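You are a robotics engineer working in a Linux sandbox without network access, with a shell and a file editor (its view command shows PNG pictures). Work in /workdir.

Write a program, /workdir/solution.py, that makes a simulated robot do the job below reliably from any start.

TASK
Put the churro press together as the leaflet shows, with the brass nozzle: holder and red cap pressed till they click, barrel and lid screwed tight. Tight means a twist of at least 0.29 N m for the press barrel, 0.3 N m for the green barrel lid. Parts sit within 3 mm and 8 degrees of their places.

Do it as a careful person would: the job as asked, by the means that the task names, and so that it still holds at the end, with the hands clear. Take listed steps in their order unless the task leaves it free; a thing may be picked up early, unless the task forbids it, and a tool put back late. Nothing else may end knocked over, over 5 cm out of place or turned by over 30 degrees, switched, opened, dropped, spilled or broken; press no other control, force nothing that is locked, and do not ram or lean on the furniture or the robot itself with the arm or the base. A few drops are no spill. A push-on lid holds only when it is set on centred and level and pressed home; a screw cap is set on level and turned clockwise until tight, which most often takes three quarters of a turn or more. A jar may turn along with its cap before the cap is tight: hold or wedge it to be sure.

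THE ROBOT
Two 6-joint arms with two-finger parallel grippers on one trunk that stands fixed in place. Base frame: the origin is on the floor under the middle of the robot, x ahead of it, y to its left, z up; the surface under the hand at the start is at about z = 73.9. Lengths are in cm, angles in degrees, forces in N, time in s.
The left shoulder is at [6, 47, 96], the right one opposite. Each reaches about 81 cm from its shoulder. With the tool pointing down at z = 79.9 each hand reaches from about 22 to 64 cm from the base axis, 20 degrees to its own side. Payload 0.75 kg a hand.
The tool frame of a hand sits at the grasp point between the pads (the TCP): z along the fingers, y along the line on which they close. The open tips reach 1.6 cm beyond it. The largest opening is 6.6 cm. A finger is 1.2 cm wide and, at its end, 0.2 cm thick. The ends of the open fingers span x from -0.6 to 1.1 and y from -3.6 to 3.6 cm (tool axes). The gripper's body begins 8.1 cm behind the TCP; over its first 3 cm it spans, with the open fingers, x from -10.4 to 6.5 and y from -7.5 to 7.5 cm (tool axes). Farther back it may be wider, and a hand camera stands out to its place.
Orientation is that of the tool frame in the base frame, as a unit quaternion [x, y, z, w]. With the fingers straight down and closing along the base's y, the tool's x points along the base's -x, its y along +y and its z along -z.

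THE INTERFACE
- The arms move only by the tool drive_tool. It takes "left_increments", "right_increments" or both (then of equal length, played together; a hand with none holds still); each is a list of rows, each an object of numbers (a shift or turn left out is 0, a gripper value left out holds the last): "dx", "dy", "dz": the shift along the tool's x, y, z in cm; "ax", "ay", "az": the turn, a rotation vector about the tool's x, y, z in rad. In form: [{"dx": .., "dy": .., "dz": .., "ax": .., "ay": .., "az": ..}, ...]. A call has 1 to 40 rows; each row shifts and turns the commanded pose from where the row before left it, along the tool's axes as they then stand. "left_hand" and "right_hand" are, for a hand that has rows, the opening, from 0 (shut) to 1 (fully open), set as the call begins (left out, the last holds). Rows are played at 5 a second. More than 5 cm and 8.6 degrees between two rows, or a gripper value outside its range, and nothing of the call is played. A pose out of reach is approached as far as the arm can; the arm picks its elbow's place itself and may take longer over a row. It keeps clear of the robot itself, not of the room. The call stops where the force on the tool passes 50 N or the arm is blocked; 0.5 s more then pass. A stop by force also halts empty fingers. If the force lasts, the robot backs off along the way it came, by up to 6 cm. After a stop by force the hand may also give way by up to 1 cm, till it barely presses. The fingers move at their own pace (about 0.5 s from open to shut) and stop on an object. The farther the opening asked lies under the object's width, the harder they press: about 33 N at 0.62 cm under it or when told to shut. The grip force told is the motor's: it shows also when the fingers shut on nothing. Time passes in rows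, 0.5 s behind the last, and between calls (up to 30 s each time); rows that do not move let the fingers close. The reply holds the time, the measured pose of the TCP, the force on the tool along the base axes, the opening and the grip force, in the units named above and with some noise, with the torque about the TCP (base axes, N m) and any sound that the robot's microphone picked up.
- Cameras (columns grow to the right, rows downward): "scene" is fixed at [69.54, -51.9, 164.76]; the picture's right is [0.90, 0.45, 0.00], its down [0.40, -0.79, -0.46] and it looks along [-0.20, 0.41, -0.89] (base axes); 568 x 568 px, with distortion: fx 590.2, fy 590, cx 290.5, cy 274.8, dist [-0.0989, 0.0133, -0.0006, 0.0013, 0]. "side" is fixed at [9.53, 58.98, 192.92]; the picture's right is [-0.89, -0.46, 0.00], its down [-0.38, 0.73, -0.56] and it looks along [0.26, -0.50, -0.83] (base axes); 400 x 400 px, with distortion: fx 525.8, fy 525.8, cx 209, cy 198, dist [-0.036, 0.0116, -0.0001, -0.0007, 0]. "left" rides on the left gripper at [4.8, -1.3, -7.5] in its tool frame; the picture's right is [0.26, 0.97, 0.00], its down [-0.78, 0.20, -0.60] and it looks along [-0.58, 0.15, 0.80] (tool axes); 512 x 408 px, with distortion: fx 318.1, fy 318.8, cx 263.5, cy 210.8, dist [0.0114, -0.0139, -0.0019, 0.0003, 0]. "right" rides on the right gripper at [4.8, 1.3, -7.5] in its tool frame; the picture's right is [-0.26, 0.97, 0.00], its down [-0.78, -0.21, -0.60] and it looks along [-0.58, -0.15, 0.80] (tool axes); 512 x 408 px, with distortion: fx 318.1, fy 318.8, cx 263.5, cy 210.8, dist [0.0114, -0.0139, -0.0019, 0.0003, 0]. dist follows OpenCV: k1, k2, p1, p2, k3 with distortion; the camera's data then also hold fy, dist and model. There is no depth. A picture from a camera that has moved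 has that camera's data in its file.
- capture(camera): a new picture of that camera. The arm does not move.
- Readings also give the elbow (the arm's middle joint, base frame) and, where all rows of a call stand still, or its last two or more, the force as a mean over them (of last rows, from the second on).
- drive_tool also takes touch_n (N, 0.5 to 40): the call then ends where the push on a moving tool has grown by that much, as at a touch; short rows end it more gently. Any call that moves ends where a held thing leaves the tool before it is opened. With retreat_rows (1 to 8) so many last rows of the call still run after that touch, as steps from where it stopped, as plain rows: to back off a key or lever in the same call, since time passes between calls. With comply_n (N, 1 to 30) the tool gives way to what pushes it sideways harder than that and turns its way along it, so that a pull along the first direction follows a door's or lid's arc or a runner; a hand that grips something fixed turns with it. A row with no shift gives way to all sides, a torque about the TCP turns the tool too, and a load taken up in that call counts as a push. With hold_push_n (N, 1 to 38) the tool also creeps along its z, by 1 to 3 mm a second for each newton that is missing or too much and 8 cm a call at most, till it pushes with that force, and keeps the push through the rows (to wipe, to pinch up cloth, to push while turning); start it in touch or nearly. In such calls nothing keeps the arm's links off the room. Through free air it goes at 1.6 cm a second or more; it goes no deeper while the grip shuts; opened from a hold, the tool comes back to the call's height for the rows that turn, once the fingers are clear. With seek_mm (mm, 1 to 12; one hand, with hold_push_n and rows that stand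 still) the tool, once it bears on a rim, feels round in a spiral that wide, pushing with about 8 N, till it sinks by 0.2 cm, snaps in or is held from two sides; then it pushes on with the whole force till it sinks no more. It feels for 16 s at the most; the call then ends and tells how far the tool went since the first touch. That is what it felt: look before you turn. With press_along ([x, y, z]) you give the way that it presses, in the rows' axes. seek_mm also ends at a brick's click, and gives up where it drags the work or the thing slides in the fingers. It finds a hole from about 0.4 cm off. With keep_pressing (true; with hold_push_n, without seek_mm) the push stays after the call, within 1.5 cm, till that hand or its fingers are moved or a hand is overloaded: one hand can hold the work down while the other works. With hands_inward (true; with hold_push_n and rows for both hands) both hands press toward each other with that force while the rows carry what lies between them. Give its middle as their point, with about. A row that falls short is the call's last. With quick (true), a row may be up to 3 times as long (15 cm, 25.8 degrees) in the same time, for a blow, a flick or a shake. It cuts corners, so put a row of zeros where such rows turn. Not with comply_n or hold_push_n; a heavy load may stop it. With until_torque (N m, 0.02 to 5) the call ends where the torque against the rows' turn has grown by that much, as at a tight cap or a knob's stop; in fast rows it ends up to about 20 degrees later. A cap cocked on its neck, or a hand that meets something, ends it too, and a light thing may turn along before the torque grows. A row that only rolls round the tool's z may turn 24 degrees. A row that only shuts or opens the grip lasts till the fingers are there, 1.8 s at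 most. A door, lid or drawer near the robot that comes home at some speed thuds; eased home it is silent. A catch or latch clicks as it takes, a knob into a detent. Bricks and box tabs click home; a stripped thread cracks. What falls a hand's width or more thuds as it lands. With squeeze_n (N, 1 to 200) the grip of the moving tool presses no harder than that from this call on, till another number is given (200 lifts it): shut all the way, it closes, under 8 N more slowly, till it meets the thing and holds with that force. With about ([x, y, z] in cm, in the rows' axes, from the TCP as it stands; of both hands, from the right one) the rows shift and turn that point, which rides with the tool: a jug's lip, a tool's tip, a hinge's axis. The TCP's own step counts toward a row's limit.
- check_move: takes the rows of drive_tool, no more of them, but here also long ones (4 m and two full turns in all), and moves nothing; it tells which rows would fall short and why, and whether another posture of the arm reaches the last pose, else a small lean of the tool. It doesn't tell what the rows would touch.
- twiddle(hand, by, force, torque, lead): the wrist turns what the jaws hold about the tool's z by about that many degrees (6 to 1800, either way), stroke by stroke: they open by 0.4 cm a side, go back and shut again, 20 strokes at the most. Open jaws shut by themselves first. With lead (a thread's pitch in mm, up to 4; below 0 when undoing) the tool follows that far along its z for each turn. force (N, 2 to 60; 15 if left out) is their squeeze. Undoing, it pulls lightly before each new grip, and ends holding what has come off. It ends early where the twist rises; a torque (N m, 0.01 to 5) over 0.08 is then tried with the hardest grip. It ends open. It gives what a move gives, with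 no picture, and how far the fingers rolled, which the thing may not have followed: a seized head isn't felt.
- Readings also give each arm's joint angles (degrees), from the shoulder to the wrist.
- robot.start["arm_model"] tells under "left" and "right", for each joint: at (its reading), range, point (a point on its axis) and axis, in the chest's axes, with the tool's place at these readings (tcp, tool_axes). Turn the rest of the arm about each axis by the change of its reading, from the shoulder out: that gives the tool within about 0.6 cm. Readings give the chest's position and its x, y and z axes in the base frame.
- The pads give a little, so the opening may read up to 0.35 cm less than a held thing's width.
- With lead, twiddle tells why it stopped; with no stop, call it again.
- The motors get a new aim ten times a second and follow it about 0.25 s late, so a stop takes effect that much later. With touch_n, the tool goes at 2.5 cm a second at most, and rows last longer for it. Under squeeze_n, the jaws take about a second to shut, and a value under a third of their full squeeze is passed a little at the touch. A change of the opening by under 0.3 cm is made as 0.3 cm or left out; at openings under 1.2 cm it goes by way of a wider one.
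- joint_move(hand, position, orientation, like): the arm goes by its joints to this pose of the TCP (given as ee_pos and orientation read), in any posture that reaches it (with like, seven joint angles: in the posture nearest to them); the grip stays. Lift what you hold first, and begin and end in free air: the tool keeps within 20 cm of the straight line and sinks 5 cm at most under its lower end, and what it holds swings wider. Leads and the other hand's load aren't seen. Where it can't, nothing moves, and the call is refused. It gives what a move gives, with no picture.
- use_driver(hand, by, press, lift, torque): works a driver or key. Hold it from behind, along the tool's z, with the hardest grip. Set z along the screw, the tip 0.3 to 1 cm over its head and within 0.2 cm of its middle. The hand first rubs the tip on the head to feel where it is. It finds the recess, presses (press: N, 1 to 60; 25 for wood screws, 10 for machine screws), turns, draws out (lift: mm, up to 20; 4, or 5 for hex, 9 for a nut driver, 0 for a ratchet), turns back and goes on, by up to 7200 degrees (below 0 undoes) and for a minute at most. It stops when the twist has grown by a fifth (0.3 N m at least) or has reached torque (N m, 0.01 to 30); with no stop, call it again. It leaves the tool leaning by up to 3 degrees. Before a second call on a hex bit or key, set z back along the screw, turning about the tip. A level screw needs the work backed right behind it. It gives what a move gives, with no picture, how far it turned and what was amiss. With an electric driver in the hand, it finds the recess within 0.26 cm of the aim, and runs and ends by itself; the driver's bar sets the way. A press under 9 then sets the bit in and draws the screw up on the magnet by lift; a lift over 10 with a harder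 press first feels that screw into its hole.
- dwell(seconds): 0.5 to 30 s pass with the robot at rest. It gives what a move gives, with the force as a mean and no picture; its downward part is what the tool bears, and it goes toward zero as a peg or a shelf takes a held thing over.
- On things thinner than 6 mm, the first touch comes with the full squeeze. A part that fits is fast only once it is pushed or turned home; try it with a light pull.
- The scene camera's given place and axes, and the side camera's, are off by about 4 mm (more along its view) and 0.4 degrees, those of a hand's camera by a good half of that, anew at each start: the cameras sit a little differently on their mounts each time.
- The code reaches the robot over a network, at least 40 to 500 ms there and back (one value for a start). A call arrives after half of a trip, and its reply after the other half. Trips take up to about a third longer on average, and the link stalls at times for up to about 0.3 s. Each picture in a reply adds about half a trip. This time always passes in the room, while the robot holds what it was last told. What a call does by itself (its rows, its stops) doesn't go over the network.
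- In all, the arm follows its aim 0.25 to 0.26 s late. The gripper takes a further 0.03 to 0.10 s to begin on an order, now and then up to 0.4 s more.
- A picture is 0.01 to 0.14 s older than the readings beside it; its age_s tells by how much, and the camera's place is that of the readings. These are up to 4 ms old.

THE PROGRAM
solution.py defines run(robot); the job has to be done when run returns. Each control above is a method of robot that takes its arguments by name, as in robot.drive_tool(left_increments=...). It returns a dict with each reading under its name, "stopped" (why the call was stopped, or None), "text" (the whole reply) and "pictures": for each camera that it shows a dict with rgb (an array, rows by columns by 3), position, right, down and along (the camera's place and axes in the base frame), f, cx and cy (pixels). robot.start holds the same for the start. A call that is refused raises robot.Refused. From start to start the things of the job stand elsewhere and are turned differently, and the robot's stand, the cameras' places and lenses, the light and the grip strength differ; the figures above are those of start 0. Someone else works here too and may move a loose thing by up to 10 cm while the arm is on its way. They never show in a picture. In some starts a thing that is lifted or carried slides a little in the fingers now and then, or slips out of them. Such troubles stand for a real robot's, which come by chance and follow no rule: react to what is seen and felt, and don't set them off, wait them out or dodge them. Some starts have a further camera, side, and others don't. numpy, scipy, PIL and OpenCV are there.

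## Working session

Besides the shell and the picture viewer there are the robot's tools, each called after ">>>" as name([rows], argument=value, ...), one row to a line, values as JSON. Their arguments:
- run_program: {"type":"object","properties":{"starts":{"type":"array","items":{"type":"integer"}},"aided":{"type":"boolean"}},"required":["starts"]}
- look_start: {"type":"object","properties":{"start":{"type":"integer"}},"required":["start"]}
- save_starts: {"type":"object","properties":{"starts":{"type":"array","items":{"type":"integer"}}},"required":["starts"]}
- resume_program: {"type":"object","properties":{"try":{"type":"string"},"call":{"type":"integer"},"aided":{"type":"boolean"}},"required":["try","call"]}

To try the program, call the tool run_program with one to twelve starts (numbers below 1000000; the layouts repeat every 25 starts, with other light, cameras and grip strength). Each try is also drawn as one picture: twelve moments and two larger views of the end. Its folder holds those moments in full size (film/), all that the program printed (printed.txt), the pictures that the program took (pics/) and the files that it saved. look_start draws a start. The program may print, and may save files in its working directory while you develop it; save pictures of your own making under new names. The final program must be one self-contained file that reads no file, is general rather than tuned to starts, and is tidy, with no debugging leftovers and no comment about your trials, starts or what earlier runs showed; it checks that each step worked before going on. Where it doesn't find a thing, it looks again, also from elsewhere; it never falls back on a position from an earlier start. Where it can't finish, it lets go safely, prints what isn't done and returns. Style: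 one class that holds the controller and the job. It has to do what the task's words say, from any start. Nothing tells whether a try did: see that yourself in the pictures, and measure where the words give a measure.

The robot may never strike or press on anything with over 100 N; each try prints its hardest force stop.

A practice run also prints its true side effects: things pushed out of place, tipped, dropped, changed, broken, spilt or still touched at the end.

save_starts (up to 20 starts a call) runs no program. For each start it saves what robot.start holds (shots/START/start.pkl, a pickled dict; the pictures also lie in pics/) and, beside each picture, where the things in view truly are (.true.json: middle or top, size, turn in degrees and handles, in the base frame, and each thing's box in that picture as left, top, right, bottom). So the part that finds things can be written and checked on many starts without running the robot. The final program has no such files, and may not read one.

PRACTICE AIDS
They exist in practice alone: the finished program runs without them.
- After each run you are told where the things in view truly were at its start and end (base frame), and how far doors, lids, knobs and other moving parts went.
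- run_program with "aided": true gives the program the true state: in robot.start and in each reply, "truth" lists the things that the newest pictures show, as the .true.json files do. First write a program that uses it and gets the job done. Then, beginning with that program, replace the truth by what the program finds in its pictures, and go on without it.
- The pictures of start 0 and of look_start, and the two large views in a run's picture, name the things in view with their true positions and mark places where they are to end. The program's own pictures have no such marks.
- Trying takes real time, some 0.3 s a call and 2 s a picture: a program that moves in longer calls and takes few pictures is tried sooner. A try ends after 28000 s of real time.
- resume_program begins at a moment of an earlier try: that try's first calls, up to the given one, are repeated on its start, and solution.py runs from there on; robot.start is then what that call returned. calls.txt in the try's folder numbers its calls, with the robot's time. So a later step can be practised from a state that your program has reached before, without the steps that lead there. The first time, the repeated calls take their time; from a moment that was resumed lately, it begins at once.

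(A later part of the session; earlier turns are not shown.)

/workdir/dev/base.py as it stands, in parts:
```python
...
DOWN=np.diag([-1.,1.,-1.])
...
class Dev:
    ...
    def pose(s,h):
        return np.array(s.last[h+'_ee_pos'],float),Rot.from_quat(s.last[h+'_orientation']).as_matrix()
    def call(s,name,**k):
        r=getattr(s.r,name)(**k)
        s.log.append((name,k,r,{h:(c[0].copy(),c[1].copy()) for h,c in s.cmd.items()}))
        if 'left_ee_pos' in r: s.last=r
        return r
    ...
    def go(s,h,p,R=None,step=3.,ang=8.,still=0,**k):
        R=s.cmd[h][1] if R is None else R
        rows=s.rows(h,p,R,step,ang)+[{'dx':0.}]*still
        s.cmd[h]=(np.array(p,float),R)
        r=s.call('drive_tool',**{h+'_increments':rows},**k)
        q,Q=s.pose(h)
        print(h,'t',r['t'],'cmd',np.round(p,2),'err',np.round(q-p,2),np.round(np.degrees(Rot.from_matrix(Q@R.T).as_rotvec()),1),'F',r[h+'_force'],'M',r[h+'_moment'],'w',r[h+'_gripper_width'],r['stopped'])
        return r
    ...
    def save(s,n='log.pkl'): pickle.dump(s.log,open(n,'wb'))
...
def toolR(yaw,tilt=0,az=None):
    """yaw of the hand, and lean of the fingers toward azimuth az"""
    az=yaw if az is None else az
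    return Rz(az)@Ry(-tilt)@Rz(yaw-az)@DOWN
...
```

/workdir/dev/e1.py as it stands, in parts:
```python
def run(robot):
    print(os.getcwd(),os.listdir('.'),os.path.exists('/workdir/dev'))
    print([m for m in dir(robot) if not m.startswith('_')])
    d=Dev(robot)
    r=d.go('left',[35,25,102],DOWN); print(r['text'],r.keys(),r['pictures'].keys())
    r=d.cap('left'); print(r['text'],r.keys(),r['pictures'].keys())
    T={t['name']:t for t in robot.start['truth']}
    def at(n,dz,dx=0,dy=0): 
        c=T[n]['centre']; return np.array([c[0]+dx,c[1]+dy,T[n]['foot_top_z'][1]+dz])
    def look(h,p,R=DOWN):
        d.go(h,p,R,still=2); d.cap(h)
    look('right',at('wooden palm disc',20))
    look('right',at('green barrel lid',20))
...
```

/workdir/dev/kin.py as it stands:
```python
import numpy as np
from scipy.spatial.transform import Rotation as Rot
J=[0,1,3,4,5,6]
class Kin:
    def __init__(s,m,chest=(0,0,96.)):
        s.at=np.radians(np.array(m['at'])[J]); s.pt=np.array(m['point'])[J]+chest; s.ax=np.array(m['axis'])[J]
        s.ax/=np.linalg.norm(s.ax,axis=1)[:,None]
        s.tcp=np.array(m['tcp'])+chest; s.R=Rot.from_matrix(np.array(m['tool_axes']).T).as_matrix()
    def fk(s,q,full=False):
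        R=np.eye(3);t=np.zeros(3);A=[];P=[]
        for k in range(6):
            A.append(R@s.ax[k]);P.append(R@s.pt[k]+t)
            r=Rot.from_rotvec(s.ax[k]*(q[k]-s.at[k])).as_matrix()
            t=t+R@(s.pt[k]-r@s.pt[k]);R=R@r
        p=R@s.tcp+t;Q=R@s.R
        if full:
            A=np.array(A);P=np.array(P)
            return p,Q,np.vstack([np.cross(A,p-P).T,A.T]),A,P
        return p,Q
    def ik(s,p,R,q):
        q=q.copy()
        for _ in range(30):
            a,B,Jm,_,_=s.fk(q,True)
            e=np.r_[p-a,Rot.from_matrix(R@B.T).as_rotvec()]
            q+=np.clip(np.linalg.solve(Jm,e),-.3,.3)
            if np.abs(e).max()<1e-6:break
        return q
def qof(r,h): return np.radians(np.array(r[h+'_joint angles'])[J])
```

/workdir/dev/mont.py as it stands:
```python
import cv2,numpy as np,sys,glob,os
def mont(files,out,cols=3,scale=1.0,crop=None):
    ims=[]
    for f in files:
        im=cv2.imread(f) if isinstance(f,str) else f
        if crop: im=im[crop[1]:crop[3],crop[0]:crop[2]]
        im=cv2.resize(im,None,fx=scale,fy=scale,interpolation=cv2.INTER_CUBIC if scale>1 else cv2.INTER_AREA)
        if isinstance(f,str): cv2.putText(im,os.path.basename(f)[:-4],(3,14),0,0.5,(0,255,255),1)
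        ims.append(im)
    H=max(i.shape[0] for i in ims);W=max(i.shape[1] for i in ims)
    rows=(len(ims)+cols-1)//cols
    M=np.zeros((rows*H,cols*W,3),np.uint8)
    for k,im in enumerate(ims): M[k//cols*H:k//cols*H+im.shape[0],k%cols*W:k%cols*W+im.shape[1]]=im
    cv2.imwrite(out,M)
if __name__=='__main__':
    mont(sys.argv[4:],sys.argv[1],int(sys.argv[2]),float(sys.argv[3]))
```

```bash
cd /workdir; cat > dev/ba.py <<'E'
import pickle,sys,numpy as np,cv2
sys.path.insert(0,'/workdir/dev')
from kin import *
from scipy.sparse import lil_matrix,csr_matrix
import scipy.sparse as sp, scipy.sparse.linalg as spl
np.set_printoptions(precision=2,suppress=True,linewidth=170)
def views(path):
    L=pickle.load(open(path,'rb')); st=L[0][2]; V=[]; last=st
    for e in L[1:]:
        if 'left_ee_pos' in e[2]: last=e[2]
        if e[0]=='capture':
            c=e[1]['camera']; P=e[2]['pictures'][c]
            V.append(dict(cam=c,pic=P,read=last,truth=e[2].get('truth')))
    return st,V
def Kmat(P): return np.array([[P['f'],0,P['cx']],[0,P['fy'],P['cy']],[0,0,1.]])
def Rcam(P): return Rot.from_matrix(np.c_[P['right'],P['down'],P['along']]).as_matrix()
def undist(P,uv): return cv2.undistortPoints(np.asarray(uv,float).reshape(-1,1,2),Kmat(P),np.array(P['dist'],float)).reshape(-1,2)
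def run(path):
    st,V=views(path); V=[v for v in V if v['cam'] in('left','right')]
    masks={}
    for h in('left','right'):
        g=np.array([cv2.cvtColor(v['pic']['rgb'],cv2.COLOR_RGB2GRAY) for v in V if v['cam']==h])
        masks[h]=cv2.erode((np.median(g,0)>65).astype(np.uint8),np.ones((15,15)))
    sift=cv2.SIFT_create(contrastThreshold=0.012)
    for v in V:
        g=cv2.cvtColor(v['pic']['rgb'],cv2.COLOR_RGB2GRAY)
        k,d=sift.detectAndCompute(g,masks[v['cam']]); v['d']=np.sqrt(d/d.sum(1,keepdims=True)).astype(np.float32)
        v['uv']=np.array([p.pt for p in k])-0.25; v['x']=undist(v['pic'],v['uv']); v['R']=Rcam(v['pic']); v['c']=np.array(v['pic']['position'],float)
    par={}
    def find(a):
        while par.setdefault(a,a)!=a: par[a]=par[par[a]]; a=par[a]
        return a
    for i,a in enumerate(V):
        for j in range(i):
            b=V[j]; S=a['d']@b['d'].T; o=np.argsort(-S,1)[:,:2]; r=np.arange(len(S))
            d1=np.sqrt(np.maximum(2-2*S[r,o[:,0]],0));d2=np.sqrt(np.maximum(2-2*S[r,o[:,1]],0))
            ok=np.where((d1<.75*d2)&(S.argmax(0)[o[:,0]]==r))[0]
            if len(ok)<15: continue
            E,m=cv2.findEssentialMat(a['x'][ok],b['x'][o[ok,0]],np.eye(3),cv2.RANSAC,.999,1/318)
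            if m is None or m.sum()<15: continue
            for k in ok[m.ravel()>0]: par[find((i,k))]=find((j,o[k,0]))
    tr={}
    for a in list(par): tr.setdefault(find(a),[]).append(a)
    tr=[t for t in tr.values() if len(t)>=3 and len(set(i for i,_ in t))==len(t)]
    X=[];obs=[]
    for t in tr:
        A=np.zeros((3,3));b=np.zeros(3)
        for i,k in t:
            u=V[i]['R']@np.r_[V[i]['x'][k],1];u/=np.linalg.norm(u);M=np.eye(3)-np.outer(u,u);A+=M;b+=M@V[i]['c']
        if np.linalg.eigvalsh(A)[0]<.03: continue
        x=np.linalg.solve(A,b)
        if not 70<x[2]<103 or min((V[i]['R'].T@(x-V[i]['c']))[2] for i,_ in t)<8: continue
        obs+=[(i,len(X),*V[i]['x'][k]) for i,k in t]; X.append(x)
    X=np.array(X);obs=np.array(obs);ci=obs[:,0].astype(int);pi=obs[:,1].astype(int)
    R0=np.array([v['R'] for v in V]);c0=np.array([v['c'] for v in V]);R=R0.copy();c=c0.copy();n=len(V)
    for it in range(40):
        Y=np.einsum('nji,nj->ni',R[ci],X[pi]-c[ci]); e=(Y[:,:2]/Y[:,2:]-obs[:,2:])*318
        s=max(.5,30*.75**it); w=1/np.sqrt(1+(e**2).sum(1)/s**2)/s
        D=np.zeros((len(Y),2,3));D[:,0,0]=D[:,1,1]=1/Y[:,2];D[:,:,2]=-Y[:,:2]/Y[:,2:]**2;D*=318*w[:,None,None]
        JX=np.einsum('nij,nkj->nik',D,R[ci]); Jr=np.cross(JX,(X[pi]-c[ci])[:,None,:])
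        val=np.concatenate([-JX,Jr,JX],2); col=np.c_[ci[:,None]*6+np.arange(6),6*n+pi[:,None]*3+np.arange(3)]
        Jm=csr_matrix((val.ravel(),(np.repeat(np.arange(2*len(Y)),9),np.repeat(col,2,0).ravel())),(2*len(Y),6*n+3*len(X)))
        pw=np.r_[np.tile([1,1,1,100,100,100.],n),np.full(3*len(X),1e-6)]
        pe=np.r_[np.c_[c-c0,Rot.from_matrix(R@R0.transpose(0,2,1)).as_rotvec()].ravel(),np.zeros(3*len(X))]
        H=(Jm.T@Jm+sp.diags(pw+1e-3)).tocsc(); g=Jm.T@(e*w[:,None]).ravel()+pw*pe
        d=-spl.spsolve(H,g); dc=d[:6*n].reshape(-1,6); c+=dc[:,:3]; R=Rot.from_rotvec(dc[:,3:]).as_matrix()@R; X+=d[6*n:].reshape(-1,3)
    en=np.linalg.norm(e,axis=1); print(len(X),len(obs),'med',np.median(en),'per cam',np.bincount(ci[en<1],minlength=n))
    for v,a,b,m in zip(V,R,c,np.bincount(ci[en<1],minlength=n)): v['Rt']=a;v['ct']=b;v['n']=m; del v['d']
    good=np.bincount(pi[en<1],minlength=len(X))>=3
    pickle.dump((st,V,X[good]),open(path.replace('log.pkl','ba.pkl'),'wb'))
if __name__=='__main__':
    for p in sys.argv[1:]: run(p)
E
time python3 dev/ba.py runs/005_start{0,7,18}/log.pkl
python3 - <<'E'
import sys; sys.path.insert(0,'dev')
from ba import *
st,V,X=pickle.load(open('runs/005_start0/ba.pkl','rb'))
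for v in V[::2]:
    h=v['cam']; p=np.array(v['read'][h+'_ee_pos']); D=v['Rt']@v['R'].T
    print(h,v['n'],np.degrees(qof(v['read'],h)).round(),'dtcp',v['ct']+D@(p-v['c'])-p,'drot',np.degrees(Rot.from_matrix(D).as_rotvec()))
print(np.histogram(X[:,2],np.arange(70,80,.5)))
E
```

```text
1802 10927 med 0.22151415184698653 per cam [169 113 130 182 128 195 124 127 147 182 145 321  81 167 111 226 201 166 139 188 262 184 162 183 154 135 162 336 172 199 372 256 134 175 306 186 132 250 289 262 151 224
 220 256  74 203 107 221  93 251 122 233]
1556 9063 med 0.2508673279177951 per cam [159 233 127 197  87 213 224 250 126 148 284 184 108 203  98 240  59 180 258 147  38 204  53 167  33 205  85 114 114 153  83 130  77 221 113 181  85  97  31 281  67 162
  41 280 190 245 131 105 187 320  11 141]
1805 11344 med 0.27228331001299344 per cam [259 172  64 310  37 381  46 258 112 245 138 219 130 253  41 202 266 293 272 316 237 207 218 156 214 388 174 159  85 103 270 138 197 171 175 200 256 163 141 148  89 294
 115 300 156 138  58 116  74 209  35 190]
right 169 [ 19.   7.  96.   0.  72. -46.] dtcp [-0.34  0.24  0.03] drot [ 2.5   0.87 -1.87]
right 130 [31. 17. 89.  4. 67. 53.] dtcp [-0.05 -0.16  0.05] drot [ 2.07  0.8  -1.95]
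right 128 [28. 22. 80.  1. 81. 32.] dtcp [-0.06  0.02  0.12] drot [ 2.15  0.91 -1.94]
right 124 [32. 34. 59. -0. 93. 54.] dtcp [-0.14 -0.21  0.2 ] drot [ 2.    0.78 -1.43]
right 147 [ 47. -12. 134. -26.  35.  63.] dtcp [ 0.18 -0.52 -0.44] drot [ 1.16  0.76 -2.9 ]
right 145 [31. 13. 89. -0. 73. 40.] dtcp [-0.14 -0.06  0.01] drot [ 2.09  0.86 -1.9 ]
right 81 [   1.    0.  112.   16.   56. -101.] dtcp [-0.09  0.36  0.2 ] drot [ 3.03  0.32 -1.85]
right 111 [ 17.  25.  69.  -0.  98. -56.] dtcp [-0.4   0.2   0.16] drot [ 2.52  0.85 -1.56]
right 201 [ 20.  17.  76.   0.  89. -16.] dtcp [-0.33  0.16  0.12] drot [ 2.54  0.84 -1.53]
right 139 [30. 24. 72. -0. 87. 32.] dtcp [-0.18 -0.06  0.13] drot [ 2.13  0.91 -1.64]
right 262 [  8.   0. 109.  18.  61. -47.] dtcp [-0.04  0.32  0.23] drot [ 3.1   0.51 -1.74]
right 162 [ 20.  10.  95.   3.  72. -38.] dtcp [-0.26  0.23  0.05] drot [ 2.5   0.87 -1.92]
right 154 [ 17.  14.  98.   8.  59. -46.] dtcp [-0.05  0.19  0.19] drot [ 2.58  0.87 -2.07]
left 162 [ 38.   8. 106.  -5.  48.  14.] dtcp [0.31 0.12 0.07] drot [-1.43 -0.31  1.55]
left 172 [39. 23. 68. -1. 87. 24.] dtcp [0.19 0.   0.12] drot [-1.34 -0.25  0.91]
left 372 [ 25.  -8. 112.  14.  61. -15.] dtcp [ 0.07 -0.13  0.25] drot [-1.68 -0.44  1.37]
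left 134 [ 26.  33.  55.   1.  98. -67.] dtcp [-0.52 -0.16  0.26] drot [-1.52 -0.4   0.89]
left 306 [ 41. -11. 120. -11.  54.   3.] dtcp [-0.07  0.01 -0.17] drot [-1.44 -0.18  1.38]
left 132 [ 26.  31.  67.   1.  85. -69.] dtcp [-0.41 -0.12  0.2 ] drot [-1.54 -0.38  1.22]
left 289 [ 46.  -3. 106.  -5.  66.  21.] dtcp [-0.01  0.   -0.16] drot [-1.26 -0.15  1.27]
left 151 [ 21.   7. 100.   5.  64. -46.] dtcp [-0.09 -0.17  0.2 ] drot [-1.74 -0.49  1.4 ]
left 220 [ 25.   5.  92.   3.  76. -74.] dtcp [-0.65 -0.19  0.04] drot [-1.65 -0.36  1.13]
left 74 [ 37.  -4. 126.   7.  32.  41.] dtcp [0.57 0.5  0.14] drot [-1.3  -0.32  1.83]
left 107 [ 28.  49.  43.   1. 102. -64.] dtcp [-0.27 -0.12  0.24] drot [-1.38 -0.32  0.97]
left 93 [42. 35. 64. -2. 86. 59.] dtcp [ 0.48  0.37 -0.01] drot [-1.16 -0.36  1.15]
left 122 [42. 19. 80.  2. 75. 53.] dtcp [0.37 0.3  0.04] drot [-1.22 -0.25  1.23]
(array([  0,   0,   0,   0,   0,   1,   1, 383, 238, 175,  60,  42,  38,  31,  21,  18,  18,  30,  22]), array([70. , 70.5, 71. , 71.5, 72. , 72.5, 73. , 73.5, 74. , 74.5, 75. , 75.5, 76. , 76.5, 77. , 77.5, 78. , 78.5, 79. , 79.5]))
real	6m10.771s
user	7m43.829s
sys	0m9.973s
```

```bash
cd /workdir; cat > dev/errfit.py <<'E'
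import sys; sys.path.insert(0,'/workdir/dev')
from ba import *
def sk(v): return np.array([[0,-v[2],v[1]],[v[2],0,-v[0]],[-v[1],v[0],0]])
def feats(K,v,model):
    h=v['cam']; r=v['read']; p=np.array(r[h+'_ee_pos']); q=qof(r,h)
    p_,Q,Jm,A,P=K.fk(q,True); c=v['c']
    F=[];N=[]
    def tw(a,pt): return np.r_[np.cross(a,p-pt),a]
    for k in range(6): F.append(tw(A[k],P[k]));N.append(('off%d'%k,.05))
    for k in range(3): F.append(np.r_[Q[:,k],0,0,0]);N.append(('ct%d'%k,.3))
    for k in range(3): F.append(tw(Q[:,k],c));N.append(('cr%d'%k,.006))
    g=np.array([0,0,-1.])
    if 'g' in model:
        # lever arms of the masses beyond each pitch joint
        el,wr=P[2],P[4]; com=wr+8*Q[:,2]
        m=[(.8,(P[1]+el)/2+(el-P[1])*.2,1),(.9,(el+wr)/2,2),(1.,com,4)]
        for k in (1,2,3,4):
            t=sum(mm*np.cross(x-P[k],g)@A[k] for mm,x,j in m if j>=k)/100*9.8
            F.append(tw(A[k],P[k])*t);N.append(('g%d'%k,.02))
            if 's' in model and k>=3: F.append(tw(A[k],P[k])*np.tanh(t/.03));N.append(('s%d'%k,.02))
    if 'b' in model:
        tau=Jm.T@np.r_[np.array(r[h+'_force'])/100,r[h+'_moment']]
        for k in range(6): F.append(tw(A[k],P[k])*tau[k]);N.append(('tau%d'%k,.05))
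    if 'e' in model:
        for k in range(6):
            for f in (np.sin,np.cos): F.append(tw(A[k],P[k])*f(q[k]));N.append((f.__name__+'%d'%k,.02))
    if 'k' in model:
        for k in range(6): F.append(tw(A[k],P[k])*q[k]);N.append(('k%d'%k,.02))
    if 'l' in model:
        for k in range(5):
            u=np.cross(A[k],A[k+1]) if k!=1 else (P[2]-P[1])/30.6; w=np.cross(A[k+1],u)
            F.append(tw(u,P[k+1]));N.append(('la%d'%k,.01));F.append(tw(w,P[k+1]));N.append(('lb%d'%k,.01))
            F.append(np.r_[u,0,0,0]);N.append(('lc%d'%k,.2));F.append(np.r_[w,0,0,0]);N.append(('ld%d'%k,.2))
    if 'B' in model:
        for k in range(3): F.append(np.r_[np.eye(3)[k],0,0,0]);N.append(('Bt%d'%k,.5))
        for k in range(2): F.append(tw(np.eye(3)[k],P[1]));N.append(('Br%d'%k,.02))
    G=[np.r_[e,0,0,0] for e in np.eye(3)]+[tw(e,np.array([45,0,75])) for e in np.eye(3)]+[np.r_[c-[45,0,75],0,0,0]]
    D=v['Rt']@v['R'].T
    y=np.r_[v['ct']+D@(p-c)-p,Rot.from_matrix(D).as_rotvec()]
    return np.array(F).T,np.array(G).T,y,N
if __name__=='__main__':
  for model in sys.argv[1:]:
    for s in (0,7,18):
        st,V,X=pickle.load(open(f'/workdir/runs/005_start{s}/ba.pkl','rb'))
        K={h:Kin(st['arm_model'][h]) for h in('left','right')}
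        A=[];Y=[]
        for v in V:
            if v['n']<60: continue
            F,G,y,N=feats(K[v['cam']],v,model); Z=0*F
            A.append(np.c_[F,Z,G] if v['cam']=='left' else np.c_[Z,F,G]);Y.append(y)
        A=np.array(A);Y=np.array(Y);W=np.array([20,20,20,600,600,600.]);n=len(N)
        pr=1/np.r_[[x[1] for x in N]*2,[5,5,5,.2,.2,.2,.05]]
        Aw=(A*W[:,None]).reshape(-1,A.shape[2]); x=np.linalg.solve(Aw.T@Aw+np.diag(pr**2),Aw.T@(Y*W).ravel())
        e=Y-A@x; print(model,s,'rms',e.std(0)*[10,10,10,57.3,57.3,57.3])
        if model==sys.argv[-1]:
            for o in (0,n): print('   ',' '.join('%s=%.2f'%(a[0],b*(57.3 if a[1]<.1 else 1)) for a,b in zip(N,x[o:o+n])))
            print('    gauge',x[-7:]*[1,1,1,57.3,57.3,57.3,100])
E
python3 dev/errfit.py o B g gb gs gB gl glB ge gk gleB gsb
```

```text
o 0 rms [0.3  0.23 0.32 0.05 0.07 0.04]
o 7 rms [0.36 0.31 0.44 0.07 0.08 0.04]
o 18 rms [0.33 0.32 0.4  0.04 0.04 0.03]
B 0 rms [0.2  0.19 0.27 0.03 0.04 0.03]
B 7 rms [0.32 0.3  0.43 0.05 0.07 0.04]
B 18 rms [0.19 0.27 0.3  0.03 0.04 0.03]
g 0 rms [0.29 0.23 0.29 0.04 0.06 0.03]
g 7 rms [0.37 0.32 0.42 0.06 0.07 0.04]
g 18 rms [0.32 0.3  0.36 0.04 0.05 0.03]
gb 0 rms [0.28 0.22 0.29 0.04 0.06 0.03]
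gb 7 rms [0.35 0.33 0.38 0.05 0.07 0.04]
gb 18 rms [0.28 0.28 0.35 0.04 0.05 0.03]
gs 0 rms [0.28 0.23 0.29 0.04 0.06 0.03]
gs 7 rms [0.38 0.32 0.42 0.06 0.07 0.04]
gs 18 rms [0.32 0.3  0.36 0.04 0.05 0.03]
gB 0 rms [0.2  0.19 0.27 0.03 0.04 0.03]
gB 7 rms [0.32 0.31 0.41 0.05 0.07 0.04]
gB 18 rms [0.19 0.26 0.29 0.03 0.04 0.03]
gl 0 rms [0.19 0.19 0.24 0.03 0.05 0.02]
gl 7 rms [0.27 0.29 0.4  0.04 0.07 0.04]
gl 18 rms [0.17 0.23 0.29 0.04 0.04 0.03]
glB 0 rms [0.19 0.18 0.24 0.03 0.04 0.02]
glB 7 rms [0.28 0.28 0.39 0.04 0.07 0.04]
glB 18 rms [0.16 0.24 0.25 0.02 0.04 0.03]
ge 0 rms [0.2  0.2  0.25 0.04 0.06 0.03]
ge 7 rms [0.33 0.29 0.4  0.05 0.07 0.04]
ge 18 rms [0.21 0.27 0.34 0.04 0.05 0.03]
gk 0 rms [0.21 0.2  0.25 0.04 0.06 0.03]
gk 7 rms [0.34 0.31 0.39 0.05 0.07 0.04]
gk 18 rms [0.21 0.27 0.35 0.04 0.05 0.03]
gleB 0 rms [0.19 0.17 0.22 0.03 0.04 0.02]
gleB 7 rms [0.26 0.27 0.38 0.04 0.07 0.03]
gleB 18 rms [0.15 0.23 0.24 0.02 0.03 0.02]
gsb 0 rms [0.28 0.22 0.29 0.04 0.06 0.03]
    off0=-0.49 off1=-0.20 off2=-0.04 off3=1.78 off4=-0.04 off5=0.43 ct0=-0.57 ct1=-0.21 ct2=0.15 cr0=0.13 cr1=-0.17 cr2=0.03 g1=-0.00 g2=0.09 g3=-0.32 s3=-0.01 g4=-0.12 s4=-0.00 tau0=-0.00 tau1=-0.01 tau2=0.01 tau3=-0.00 tau4=-0.02 tau5=0.03
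    off0=-1.18 off1=-0.10 off2=-0.36 off3=2.62 off4=1.40 off5=0.16 ct0=-0.22 ct1=-0.08 ct2=0.11 cr0=-0.35 cr1=-0.10 cr2=0.01 g1=-0.00 g2=0.07 g3=-0.26 s3=-0.05 g4=-0.06 s4=-0.00 tau0=-0.01 tau1=0.00 tau2=-0.00 tau3=-0.01 tau4=0.00 tau5=0.16
    gauge [ 0.53  0.46 -0.04  0.17 -1.35  0.03  0.62]
gsb 7 rms [0.35 0.33 0.38 0.05 0.07 0.04]
    off0=1.19 off1=0.56 off2=-0.99 off3=-1.79 off4=-0.78 off5=-1.72 ct0=-0.02 ct1=0.02 ct2=0.32 cr0=-0.22 cr1=-0.08 cr2=0.03 g1=0.01 g2=0.17 g3=0.34 s3=-0.00 g4=-0.46 s4=0.03 tau0=-0.00 tau1=-0.03 tau2=0.02 tau3=-0.22 tau4=-0.03 tau5=0.19
    off0=-0.42 off1=0.22 off2=-0.57 off3=-0.03 off4=0.98 off5=-1.38 ct0=-0.16 ct1=-0.14 ct2=-0.12 cr0=-0.14 cr1=-0.16 cr2=-0.01 g1=0.01 g2=0.23 g3=0.16 s3=-0.01 g4=-0.27 s4=0.00 tau0=0.01 tau1=0.00 tau2=-0.03 tau3=-0.02 tau4=0.04 tau5=-0.10
    gauge [-0.27  0.62  0.52  0.22  0.19  0.31 -0.29]
gsb 18 rms [0.28 0.28 0.35 0.04 0.05 0.03]
    off0=1.14 off1=0.20 off2=-0.03 off3=-3.03 off4=-1.07 off5=-1.37 ct0=-0.20 ct1=-0.24 ct2=0.26 cr0=-0.28 cr1=-0.11 cr2=0.05 g1=0.01 g2=-0.01 g3=0.25 s3=0.01 g4=0.19 s4=-0.03 tau0=-0.00 tau1=0.02 tau2=-0.03 tau3=-0.01 tau4=0.03 tau5=0.04
    off0=0.06 off1=0.11 off2=0.64 off3=-0.35 off4=-1.37 off5=-0.40 ct0=0.13 ct1=-0.08 ct2=-0.13 cr0=0.23 cr1=-0.16 cr2=0.00 g1=-0.00 g2=-0.05 g3=0.32 s3=0.02 g4=-0.20 s4=0.01 tau0=0.02 tau1=0.02 tau2=-0.01 tau3=-0.05 tau4=-0.00 tau5=0.01
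    gauge [-0.7   0.3   0.01 -0.02  1.24  0.26  0.41]
```

```bash
cd /workdir; cat > dev/cal.py <<'E'
import sys,time; sys.path.insert(0,'/workdir/dev')
from ba import *
def rv(w): return cv2.Rodrigues(np.asarray(w,float))[0]
def lg(R): return cv2.Rodrigues(R)[0].ravel()
def T4(R=np.eye(3),p=(0,0,0)):
    T=np.eye(4);T[:3,:3]=R;T[:3,3]=p;return T
def inv(T): return T4(T[:3,:3].T,-T[:3,:3].T@T[:3,3])
def fk(K,q):
    T=np.eye(4)
    for k in range(6):
        r=rv(K.ax[k]*(q[k]-K.at[k])); T=T@T4(r,K.pt[k]-r@K.pt[k])
    return T@T4(K.R,K.tcp)
SIG=np.r_[np.radians([2.5]*6),[.25]*3,np.radians([.3]*3),[.1]*3,np.radians([.15]*2),np.radians([.15,.15,.3])]
def true_cam(K,th,q,Tread,Tcam):
    p,Q,Jm,A,P=K.fk(q,True); el,wr=P[2],P[4]; g=np.array([0,0,-.098])
    m=[(.8,.3*P[1]+.7*el,1),(.9,(el+wr)/2,2),(1.,wr+8*Q[:,2],4)]
    sag=np.zeros(6)
    for k,c in((1,17),(2,18),(3,19),(4,19)): sag[k]=th[c]*sum(mm*np.cross(x-P[k],g)@A[k] for mm,x,j in m if j>=k)
    sh=K.pt[1]; r=rv([th[15],th[16],0]); B=T4(r,sh-r@sh+th[12:15])
    Tt=B@fk(K,q+th[:6]+sag)@inv(fk(K,q))@Tread
    M=inv(Tread)@Tcam
    return Tt@T4(rv(th[9:12])@M[:3,:3],M[:3,3]+th[6:9]),Tt
def prep(v):
    h=v['cam'];r=v['read']
    v['q']=qof(r,h); v['Tr']=T4(Rot.from_quat(r[h+'_orientation']).as_matrix(),r[h+'_ee_pos']); v['Tc']=T4(Rcam(v['pic']),v['pic']['position'])
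def feats(v):
    g=cv2.cvtColor(v['pic']['rgb'],cv2.COLOR_RGB2GRAY)
    k,d=cv2.SIFT_create(1200,contrastThreshold=0.012).detectAndCompute(g,cv2.erode((cv2.blur(g,(9,9))>45).astype(np.uint8),np.ones((5,5))))
    v['d']=np.sqrt(d/d.sum(1,keepdims=True)).astype(np.float32); x=undist(v['pic'],np.array([p.pt for p in k])-.25); x=np.c_[x,np.ones(len(x))]
    v['u']=x/np.linalg.norm(x,axis=1,keepdims=True)
def calibrate(K,V,sig=SIG):
    I=[];Jx=[];U=[];W=[]
    for i,a in enumerate(V):
        for j,b in enumerate(V[:i]):
            S=a['d']@b['d'].T; best=S.argmax(1); r=np.arange(len(S)); s1=S[r,best]; mutual=S.argmax(0)[best]==r
            S[r,best]=0; ok=np.where(mutual&(1-s1<.6*(1-S.max(1))))[0]
            if len(ok)<10: continue
            xa=a['u'][ok];xb=b['u'][best[ok]]
            E,m=cv2.findEssentialMat(xa[:,:2]/xa[:,2:],xb[:,:2]/xb[:,2:],np.eye(3),cv2.RANSAC,.99,1.5/318)
            if m is None or m.sum()<10: continue
            m=m.ravel()>0
            I+=[i]*m.sum();Jx+=[j]*m.sum();U.append(xa[m]);W.append(xb[m])
    I=np.array(I);Jx=np.array(Jx);U=np.vstack(U);W=np.vstack(W)
    n=len(sig); th=np.zeros((2,n)); side=np.array([v['cam']=='right' for v in V]).astype(int)
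    def poses(th): return np.array([true_cam(K[v['cam']],th[s],v['q'],v['Tr'],v['Tc'])[0] for v,s in zip(V,side)])
    def res(T):
        u=np.einsum('nij,nj->ni',T[I,:3,:3],U);w=np.einsum('nij,nj->ni',T[Jx,:3,:3],W);b=T[Jx,:3,3]-T[I,:3,3]
        a=np.cross(b,u);c=np.cross(w,b)
        return 318*(a*w).sum(1)/np.sqrt((a*a).sum(1)+(c*c).sum(1)),u,w,b
    for it,s in enumerate([20,10,5,2.5,1.2,.7,.5,.5,.5,.5]):
        T=poses(th); e,u,w,b=res(T)
        if it in(0,3,6):
            Jm=np.zeros((len(e),2,n))
            for k in range(n):
                d=np.zeros(n);d[k]=sig[k]*.01; Tk=poses(th+d)
                for a in(0,1): Jm[:,a,k]=(res(np.where((side==a)[:,None,None],Tk,T))[0]-e)/.01
            Jm=Jm.reshape(len(e),-1)
        wt=1/(1+(e/s)**2)/(2*s)**2
        H=Jm.T@(Jm*wt[:,None])+np.eye(2*n)
        th-=np.linalg.solve(H,Jm.T@(wt*e)+(th/sig).ravel()).reshape(2,n)*sig
    T=poses(th);e,u,w,b=res(T)
    c=np.cross(u,w);t=(np.cross(b,w)*c).sum(1)/(c*c).sum(1);X=T[I,:3,3]+u*t[:,None]
    ok=(abs(e)<.7)&(np.linalg.norm(c,axis=1)>.25)
    return th,X[ok],np.median(abs(e)),len(e)
if __name__=='__main__':
  for s in(0,7,18):
    st,V,X=pickle.load(open(f'/workdir/runs/005_start{s}/ba.pkl','rb'))
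    K={h:Kin(st['arm_model'][h]) for h in('left','right')}
    for v in V: prep(v);feats(v)
    ref=None
    for sub in (V,V[:8]+V[26:34],V[8:16]+V[34:42],V[16:24]+V[42:50]):
        t0=time.time(); th,X,med,n=calibrate(K,sub)
        T=np.array([true_cam(K[v['cam']],th[int(v['cam']=='right')],v['q'],v['Tr'],v['Tc']) for v in V])
        z=X[:,2]; hh,ed=np.histogram(z,np.arange(72,77,.1)); zt=ed[hh.argmax()]+.05
        m=abs(z-zt)<.2; pl=np.linalg.lstsq(np.c_[X[m,:2]-[45,0],np.ones(m.sum())],z[m],rcond=None)[0]
        if ref is None: ref=T; print(s,'th',th[:,:6].ravel()*57.3,th[:,6:9].ravel(),'\n   base',th[:,12:15].ravel(),th[:,15:].ravel()*57.3)
        d=T[:,1,:3,3]-ref[:,1,:3,3]
        print('  n',n,'med %.2f'%med,'t %.1f'%(time.time()-t0),'plane',pl*[57.3,57.3,1],'true',st['truth'][0]['foot_top_z'][0],'tcp d mean',d.mean(0)*10,'sd',d.std(0)*10)
E
time python3 dev/cal.py
```

```text
0 th [-0.37  0.12  0.48  1.75 -0.12  0.55 -1.01  0.33  0.18  2.58  1.13  0.16] [-0.54 -0.26  0.2  -0.21 -0.03  0.26] 
   base [ 0.    0.15 -0.04 -0.   -0.15  0.04] [-0.15  0.03  0.   -0.02 -0.03  0.28 -0.03  0.   -0.01 -0.05]
  n 53837 med 0.14 t 37.4 plane [-0.17 -0.02 73.74] true 73.9 tcp d mean [0. 0. 0.] sd [0. 0. 0.]
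  n 4338 med 0.13 t 4.0 plane [-0.13 -0.06 73.99] true 73.9 tcp d mean [-0.44 -0.27  1.88] sd [0.6  0.95 0.2 ]
  n 5779 med 0.12 t 4.4 plane [-0.11  0.01 73.91] true 73.9 tcp d mean [-0.04 -0.5   0.71] sd [0.28 0.46 0.41]
  n 4266 med 0.13 t 3.0 plane [-0.1  -0.04 73.96] true 73.9 tcp d mean [0.44 0.01 1.52] sd [0.4  0.46 0.39]
7 th [ 1.15  0.38 -0.31 -1.77 -0.86 -1.74 -0.53  0.62  0.11  0.    1.24 -1.42] [-0.04  0.06  0.5  -0.18 -0.15 -0.29] 
   base [-0.   -0.03  0.03  0.    0.03 -0.03] [-0.01  0.1   0.    0.01  0.2  -0.09 -0.1  -0.   -0.03 -0.06]
  n 42655 med 0.17 t 44.7 plane [-0.17 -0.11 73.98] true 74.2 tcp d mean [0. 0. 0.] sd [0. 0. 0.]
  n 3356 med 0.18 t 4.8 plane [-0.1  -0.06 74.03] true 74.2 tcp d mean [-1.23  0.06 -0.04] sd [0.23 0.28 1.22]
  n 3362 med 0.15 t 4.1 plane [-0.19  0.   74.  ] true 74.2 tcp d mean [-0.57  0.05  0.31] sd [0.31 0.37 1.06]
  n 4823 med 0.14 t 4.0 plane [ 0.08  0.   75.52] true 74.2 tcp d mean [-0.18 -0.51  0.58] sd [0.43 0.48 1.28]
18 th [ 1.04  0.03 -0.05 -3.03 -0.93 -1.21  0.1  -0.14  0.52 -0.38 -1.44 -0.42] [-0.17 -0.19  0.09  0.11 -0.09 -0.02] 
   base [ 0.   -0.09 -0.07 -0.    0.09  0.07] [ 0.25 -0.    0.   -0.02  0.08  0.01  0.    0.   -0.01  0.  ]
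  n 56170 med 0.16 t 41.9 plane [-0.   -0.01 74.55] true 74.7 tcp d mean [0. 0. 0.] sd [0. 0. 0.]
  n 4013 med 0.16 t 3.6 plane [ 0.09  0.01 74.44] true 74.7 tcp d mean [ 0.84  0.16 -1.  ] sd [0.26 0.52 0.2 ]
  n 5170 med 0.14 t 3.8 plane [-0.08 -0.16 76.32] true 74.7 tcp d mean [ 0.51  0.19 -0.45] sd [0.56 0.17 0.19]
  n 5023 med 0.15 t 4.3 plane [-0.06 -0.05 74.64] true 74.7 tcp d mean [0.07 0.3  0.52] sd [0.29 0.51 0.76]
real	2m48.722s
user	5m6.490s
sys	0m1.099s
```

```bash
cd /workdir; cat > dev/meas.py <<'E'
import sys; sys.path.insert(0,'/workdir/dev')
from cal import *
from mont import mont
def proj(v,X):
    P=v['pic']; T=v['T']; Y=(np.asarray(X,float)-T[:3,3])@T[:3,:3]; x=Y[...,0]/Y[...,2];y=Y[...,1]/Y[...,2]
    k1,k2,p1,p2,_=P['dist'];r=x*x+y*y;d=1+k1*r+k2*r*r
    return np.stack([P['f']*(x*d+2*p1*x*y+p2*(r+2*x*x))+P['cx'],P['fy']*(y*d+p1*(r+2*y*y)+2*p2*x*y)+P['cy']],-1)
def ortho(v,O,ex,ey,xr,yr,ppc=30,grid=1,gain=1.5):
    xs=np.arange(xr[0],xr[1],1/ppc);ys=np.arange(yr[1],yr[0],-1/ppc)
    uv=proj(v,np.array(O)+xs[None,:,None]*np.array(ex)+ys[:,None,None]*np.array(ey)).astype(np.float32)
    im=cv2.remap(v['pic']['rgb'][...,::-1],uv[...,0],uv[...,1],cv2.INTER_CUBIC); im=np.clip(255*(im/255.)**(1/gain),0,255).astype(np.uint8).copy()
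    if grid:
        for x in np.arange(np.ceil(xr[0]),xr[1],grid):
            for y in np.arange(np.ceil(yr[0]),yr[1],grid):
                c=(int(round((x-xr[0])*ppc)),int(round((yr[1]-y)*ppc))); cv2.circle(im,c,2 if x==0 or y==0 else 1,(0,0,255) if x%5==0 or y%5==0 else(255,255,255),-1)
    return im
def loadcal(s):
    import os
    f=f'/workdir/dev/cal{s}.pkl'
    if not os.path.exists(f):
        st,V,X=pickle.load(open(f'/workdir/runs/005_start{s}/ba.pkl','rb'))
        K={h:Kin(st['arm_model'][h]) for h in('left','right')}
        for v in V: prep(v);feats(v)
        pickle.dump((K,calibrate(K,V[::2]+V[1::4])[0]),open(f,'wb'))
    return pickle.load(open(f,'rb'))
def load(run,s):
    K,th=loadcal(s); st,V=views(f'/workdir/runs/{run}_start{s}/log.pkl'); V=[v for v in V if v['cam'] in K]
    for v in V: prep(v); v['T'],v['Tt']=true_cam(K[v['cam']],th[int(v['cam']=='right')],v['q'],v['Tr'],v['Tc'])
    return st,V
E
python3 - <<'E'
import sys; sys.path.insert(0,'dev')
from meas import *
st,V=load('005',0); V+=load('004',0)[1]
t=st['truth'][0]; O=np.array(t['centre'][:2]+[73.8]); a=np.radians(t['yaw']+90); ex=np.array([np.cos(a),np.sin(a),0]);ey=np.cross([0,0,1],ex)
c=[]
for i,v in enumerate(V):
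    uv=proj(v,O+[0,0,5]); 
    if 170<uv[0]<350 and 50<uv[1]<260: c.append((i,np.linalg.norm(v['T'][:3,3]-O).round(),(v['T'][:3,3]-O).round(),uv.round()))
for x in c: print(x)
sel=[x[0] for x in sorted(c,key=lambda x:x[1])[:4]]
mont([ortho(V[i],O+[0,0,z],ex,ey,(-10,10),(-8,8),20) for z in(1.2,8.2) for i in sel],'pics/a.png',4)
for s in (0,7,18): loadcal(s)
E
```

```text
(1, np.float64(29.0), array([-10., -13.,  25.]), array([210., 147.]))
(3, np.float64(37.0), array([-18.,   0.,  32.]), array([252., 168.]))
(5, np.float64(37.0), array([-22.,  -5.,  30.]), array([240., 154.]))
(7, np.float64(30.0), array([-15., -10.,  24.]), array([243., 121.]))
(9, np.float64(31.0), array([-16.,   4.,  26.]), array([230., 134.]))
(11, np.float64(34.0), array([-21.,   6.,  25.]), array([271., 153.]))
(12, np.float64(52.0), array([-10., -43.,  27.]), array([291., 259.]))
(13, np.float64(31.0), array([-11.,  -8.,  28.]), array([299., 135.]))
(15, np.float64(39.0), array([-17.,  -2.,  35.]), array([242., 163.]))
(17, np.float64(29.0), array([-16.,   3.,  24.]), array([218., 165.]))
(19, np.float64(40.0), array([-13.,  -9.,  37.]), array([234., 137.]))
(21, np.float64(39.0), array([-18., -10.,  33.]), array([216., 146.]))
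(23, np.float64(35.0), array([-17.,  -1.,  30.]), array([244., 151.]))
(25, np.float64(36.0), array([-12., -13.,  31.]), array([218., 186.]))
(27, np.float64(39.0), array([-22.,  19.,  27.]), array([262., 154.]))
(29, np.float64(34.0), array([-12.,  20.,  25.]), array([294., 130.]))
(31, np.float64(36.0), array([-20.,  10.,  29.]), array([294., 111.]))
(33, np.float64(29.0), array([-11.,  12.,  24.]), array([266., 140.]))
(35, np.float64(38.0), array([-15.,  12.,  33.]), array([275.,  98.]))
(37, np.float64(36.0), array([-15.,   9.,  31.]), array([275., 124.]))
(39, np.float64(38.0), array([-16.,   6.,  34.]), array([271., 116.]))
(41, np.float64(34.0), array([-17.,   3.,  29.]), array([248., 132.]))
(43, np.float64(34.0), array([-15.,  10.,  29.]), array([247., 110.]))
(45, np.float64(35.0), array([-12.,   1.,  33.]), array([250., 139.]))
(47, np.float64(40.0), array([-11.,  16.,  35.]), array([335., 141.]))
(49, np.float64(32.0), array([-13.,  10.,  27.]), array([231., 113.]))
(51, np.float64(31.0), array([-18.,   9.,  24.]), array([287., 112.]))
(62, np.float64(28.0), array([-5., -4., 27.]), array([348.,  68.]))
(70, np.float64(41.0), array([-14.,  35.,  17.]), array([283., 208.]))
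(75, np.float64(37.0), array([-11.,  14.,  33.]), array([282., 185.]))
```

View /workdir/pics/a.png

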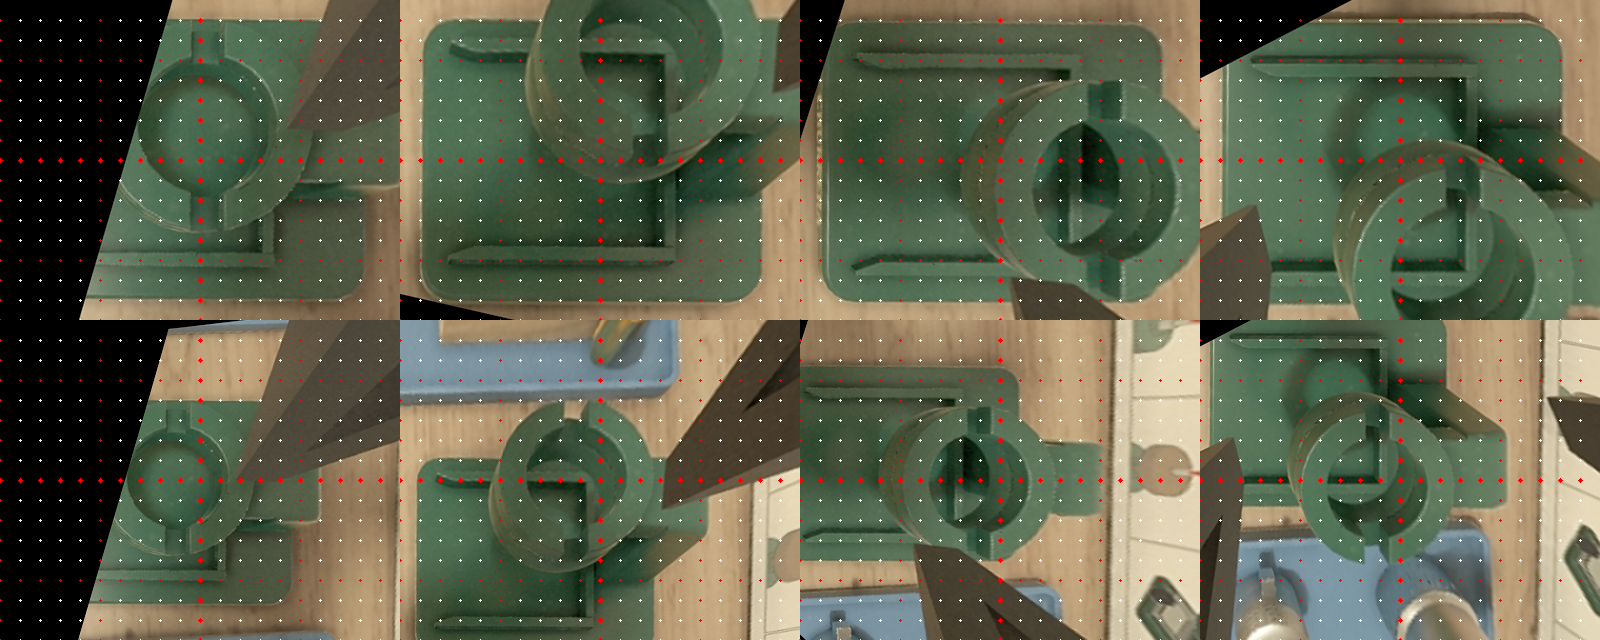

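```bash
cd /workdir; python3 - <<'E'
import pickle,sys,numpy as np
sys.path.insert(0,'dev')
from kin import *
np.set_printoptions(precision=2,suppress=True,linewidth=160)
for s in (0,7,18):
  L=pickle.load(open(f'runs/005_start{s}/log.pkl','rb'));st=L[0][2]
  K={h:Kin(st['arm_model'][h]) for h in('left','right')}
  for H in K:
    prev=None;D=[]
    for e in L[1:]:
        if e[0]=='drive_tool' and H+'_increments' in e[1]:
            h=H;r=e[2];q=qof(r,h); pc,Rc=e[3][h]
            qm=K[h].ik(np.array(r[h+'_ee_pos']),Rot.from_quat(r[h+'_orientation']).as_matrix(),q)
            qc=K[h].ik(pc,Rc,q)
            if prev is not None:
                f=.15; qb=K[h].ik(pc+(prev[0]-pc)*f,Rc@Rot.from_rotvec(f*Rot.from_matrix(Rc.T@prev[1]).as_rotvec()).as_matrix(),qc)
                D.append(np.degrees([qc-qm,qc-qb]))
            prev=(pc,Rc)
    D=np.array(D); out=''
    for k in range(6):
        a=D[D[:,1,k]>.8,0,k];b=D[D[:,1,k]<-.8,0,k]
        out+=' | %5.2f±%.2f %5.2f±%.2f'%(a.mean(),a.std(),b.mean(),b.std())
    print(s,H[0],out)
E
```

```text
0 l  |  0.14±0.16 -0.05±0.29 |  0.54±0.30 -0.48±0.41 |  0.10±0.42 -0.85±0.58 |  0.00±0.29 -0.40±0.48 |  0.30±0.45  0.00±0.18 |  0.51±0.33 -0.21±0.53
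0 r  | -0.08±0.14 -0.14±0.19 |  0.01±0.29 -0.69±0.40 |  0.69±0.45 -0.20±0.38 |  0.26±0.34  0.34±0.33 | -0.40±0.28 -0.62±0.24 |  0.14±0.29 -0.24±0.22
7 l  |  0.10±0.14  0.04±0.22 |  0.47±0.21 -0.29±0.26 | -0.04±0.26 -0.70±0.39 | -0.76±0.35 -0.48±0.45 |  0.09±0.22 -0.14±0.31 |  0.19±0.31  0.06±0.34
7 r  | -0.05±0.15 -0.08±0.15 |  0.06±0.34 -0.77±0.37 |  0.43±0.36  0.00±0.70 |  0.00±0.23 -0.05±0.35 | -0.25±0.52 -0.41±0.29 |  0.24±0.16 -0.31±0.25
18 l  |  0.18±0.13  0.12±0.18 |  0.35±0.24 -0.55±0.27 |  0.37±0.26 -0.43±0.31 | -0.60±0.34 -0.41±0.29 | -0.09±0.21 -0.19±0.17 |  0.69±0.33  0.18±0.48
18 r  | -0.15±0.16 -0.25±0.23 | -0.08±0.42 -0.55±0.17 |  0.40±0.22 -0.06±0.77 |  0.09±0.35  0.34±0.32 | -0.26±0.48 -0.39±0.23 |  0.02±0.33 -0.39±0.29
```

```bash
cd /workdir; sed -i 's/^        print(h,.t.,r/        if 0: print(h,"t",r/' dev/base.py; cat > dev/e3.py <<'E'
def run(robot):
    d=Dev(robot); h='right'
    d.go('left',[30,42,102],DOWN)
    P=np.array([33,-5,90.]); R=toolR(20)
    d.go(h,P+[0,0,5],R); d.go(h,P,R,step=.5)
    for ax in (2,0,1):
        for s in [1,2,3,4,5,6,5,4,3,2,1,0,-1,-2,-3,-4,-5,-6,-5,-4,-3,-2,-1,0]:
            d.go(h,P+np.eye(3)[ax]*s*.2,R)
    for k in range(3): d.call('dwell',seconds=1.0)
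    rng=np.random.default_rng(0)
    for k in range(8):
        T=P+rng.uniform(-3,3,3); d.go(h,T+[0,0,3],R); d.go(h,T,R,step=.5)
        for i in range(7):
            p,Q=d.pose(h); c,C=d.cmd[h]
            d.go(h,c+T-p,R@Q.T@C)
            d.log[-1]+=(T,)
    d.save()
E
cat dev/base.py dev/e3.py > solution.py
```

```text
(no output)
```

>>> run_program(starts=[0])

```text
start 0: the program ran to its end; ended at 163 s after 150 calls; force stops 0; side effects: none; picture: runs/006_start0/film.png
truly, at the start (base frame, cm): green press stand middle [51.1, -4.9, 78.3], turned -89.0 degrees; drip pan middle [51.0, 27.7, 75.9], turned -87.0 degrees; brass star nozzle middle [55.9, 10.4, 76.9], turned -100.0 degrees; red seal ring middle [42.8, 22.1, 75.0], turned -87.0 degrees; plunger middle [61.0, -28.7, 81.4], turned -77.0 degrees; wooden palm disc middle [57.3, -38.7, 75.3], turned -110.0 degrees; nozzle holder middle [47.0, -19.6, 76.2], turned -86.0 degrees; press barrel middle [57.9, -18.9, 80.3], turned -86.0 degrees; green barrel lid middle [47.6, -28.6, 75.6], turned -86.0 degrees; red end cap middle [39.5, -36.3, 74.7], turned -8.0 degrees; plain steel nozzle middle [47.1, 14.1, 77.1], turned -87.0 degrees; nozzle tray middle [49.7, 20.8, 76.2], turned -87.0 degrees; plunger tray middle [53.1, -28.7, 74.5], turned -86.0 degrees; red napkin middle [62.8, -56.5, 76.4], its own corners [[54.2, -50.7, 74.0], [55.4, -61.0, 74.0], [63.2, -66.1, 71.8], [73.3, -48.4, 74.0]], 29% lying open
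truly, at the end (base frame, cm): green press stand middle [51.1, -4.9, 78.3], turned -89.0 degrees; drip pan middle [51.0, 27.7, 75.9], turned -87.0 degrees; brass star nozzle middle [55.9, 10.4, 76.9], turned -100.0 degrees; red seal ring middle [42.8, 22.1, 75.0], turned -87.0 degrees; plunger middle [61.0, -28.7, 81.4], turned -77.0 degrees; wooden palm disc middle [57.3, -38.7, 75.3], turned -110.0 degrees; nozzle holder middle [47.0, -19.6, 76.2], turned -86.0 degrees; press barrel middle [57.9, -18.9, 80.3], turned -86.0 degrees; green barrel lid middle [47.6, -28.6, 75.6], turned -86.0 degrees; red end cap middle [39.5, -36.3, 74.7], turned -8.0 degrees; plain steel nozzle middle [47.1, 14.1, 77.1], turned -87.0 degrees; nozzle tray middle [49.7, 20.8, 76.2], turned -87.0 degrees; plunger tray middle [53.1, -28.7, 74.5], turned -86.0 degrees; small teal t-shirt middle [57.9, 47.0, 77.7], its own corners (two of the hem, then the upper outer ends) [[51.3, 46.5, 74.5], [56.0, 47.1, 74.5], [61.7, 38.3, 75.2], [52.8, 51.8, 74.4]], the middle of its top edge [67.1, 45.3, 74.5], 18% lying open; white washing tub middle [57.8, 46.3, 76.4], turned -87.0 degrees
```

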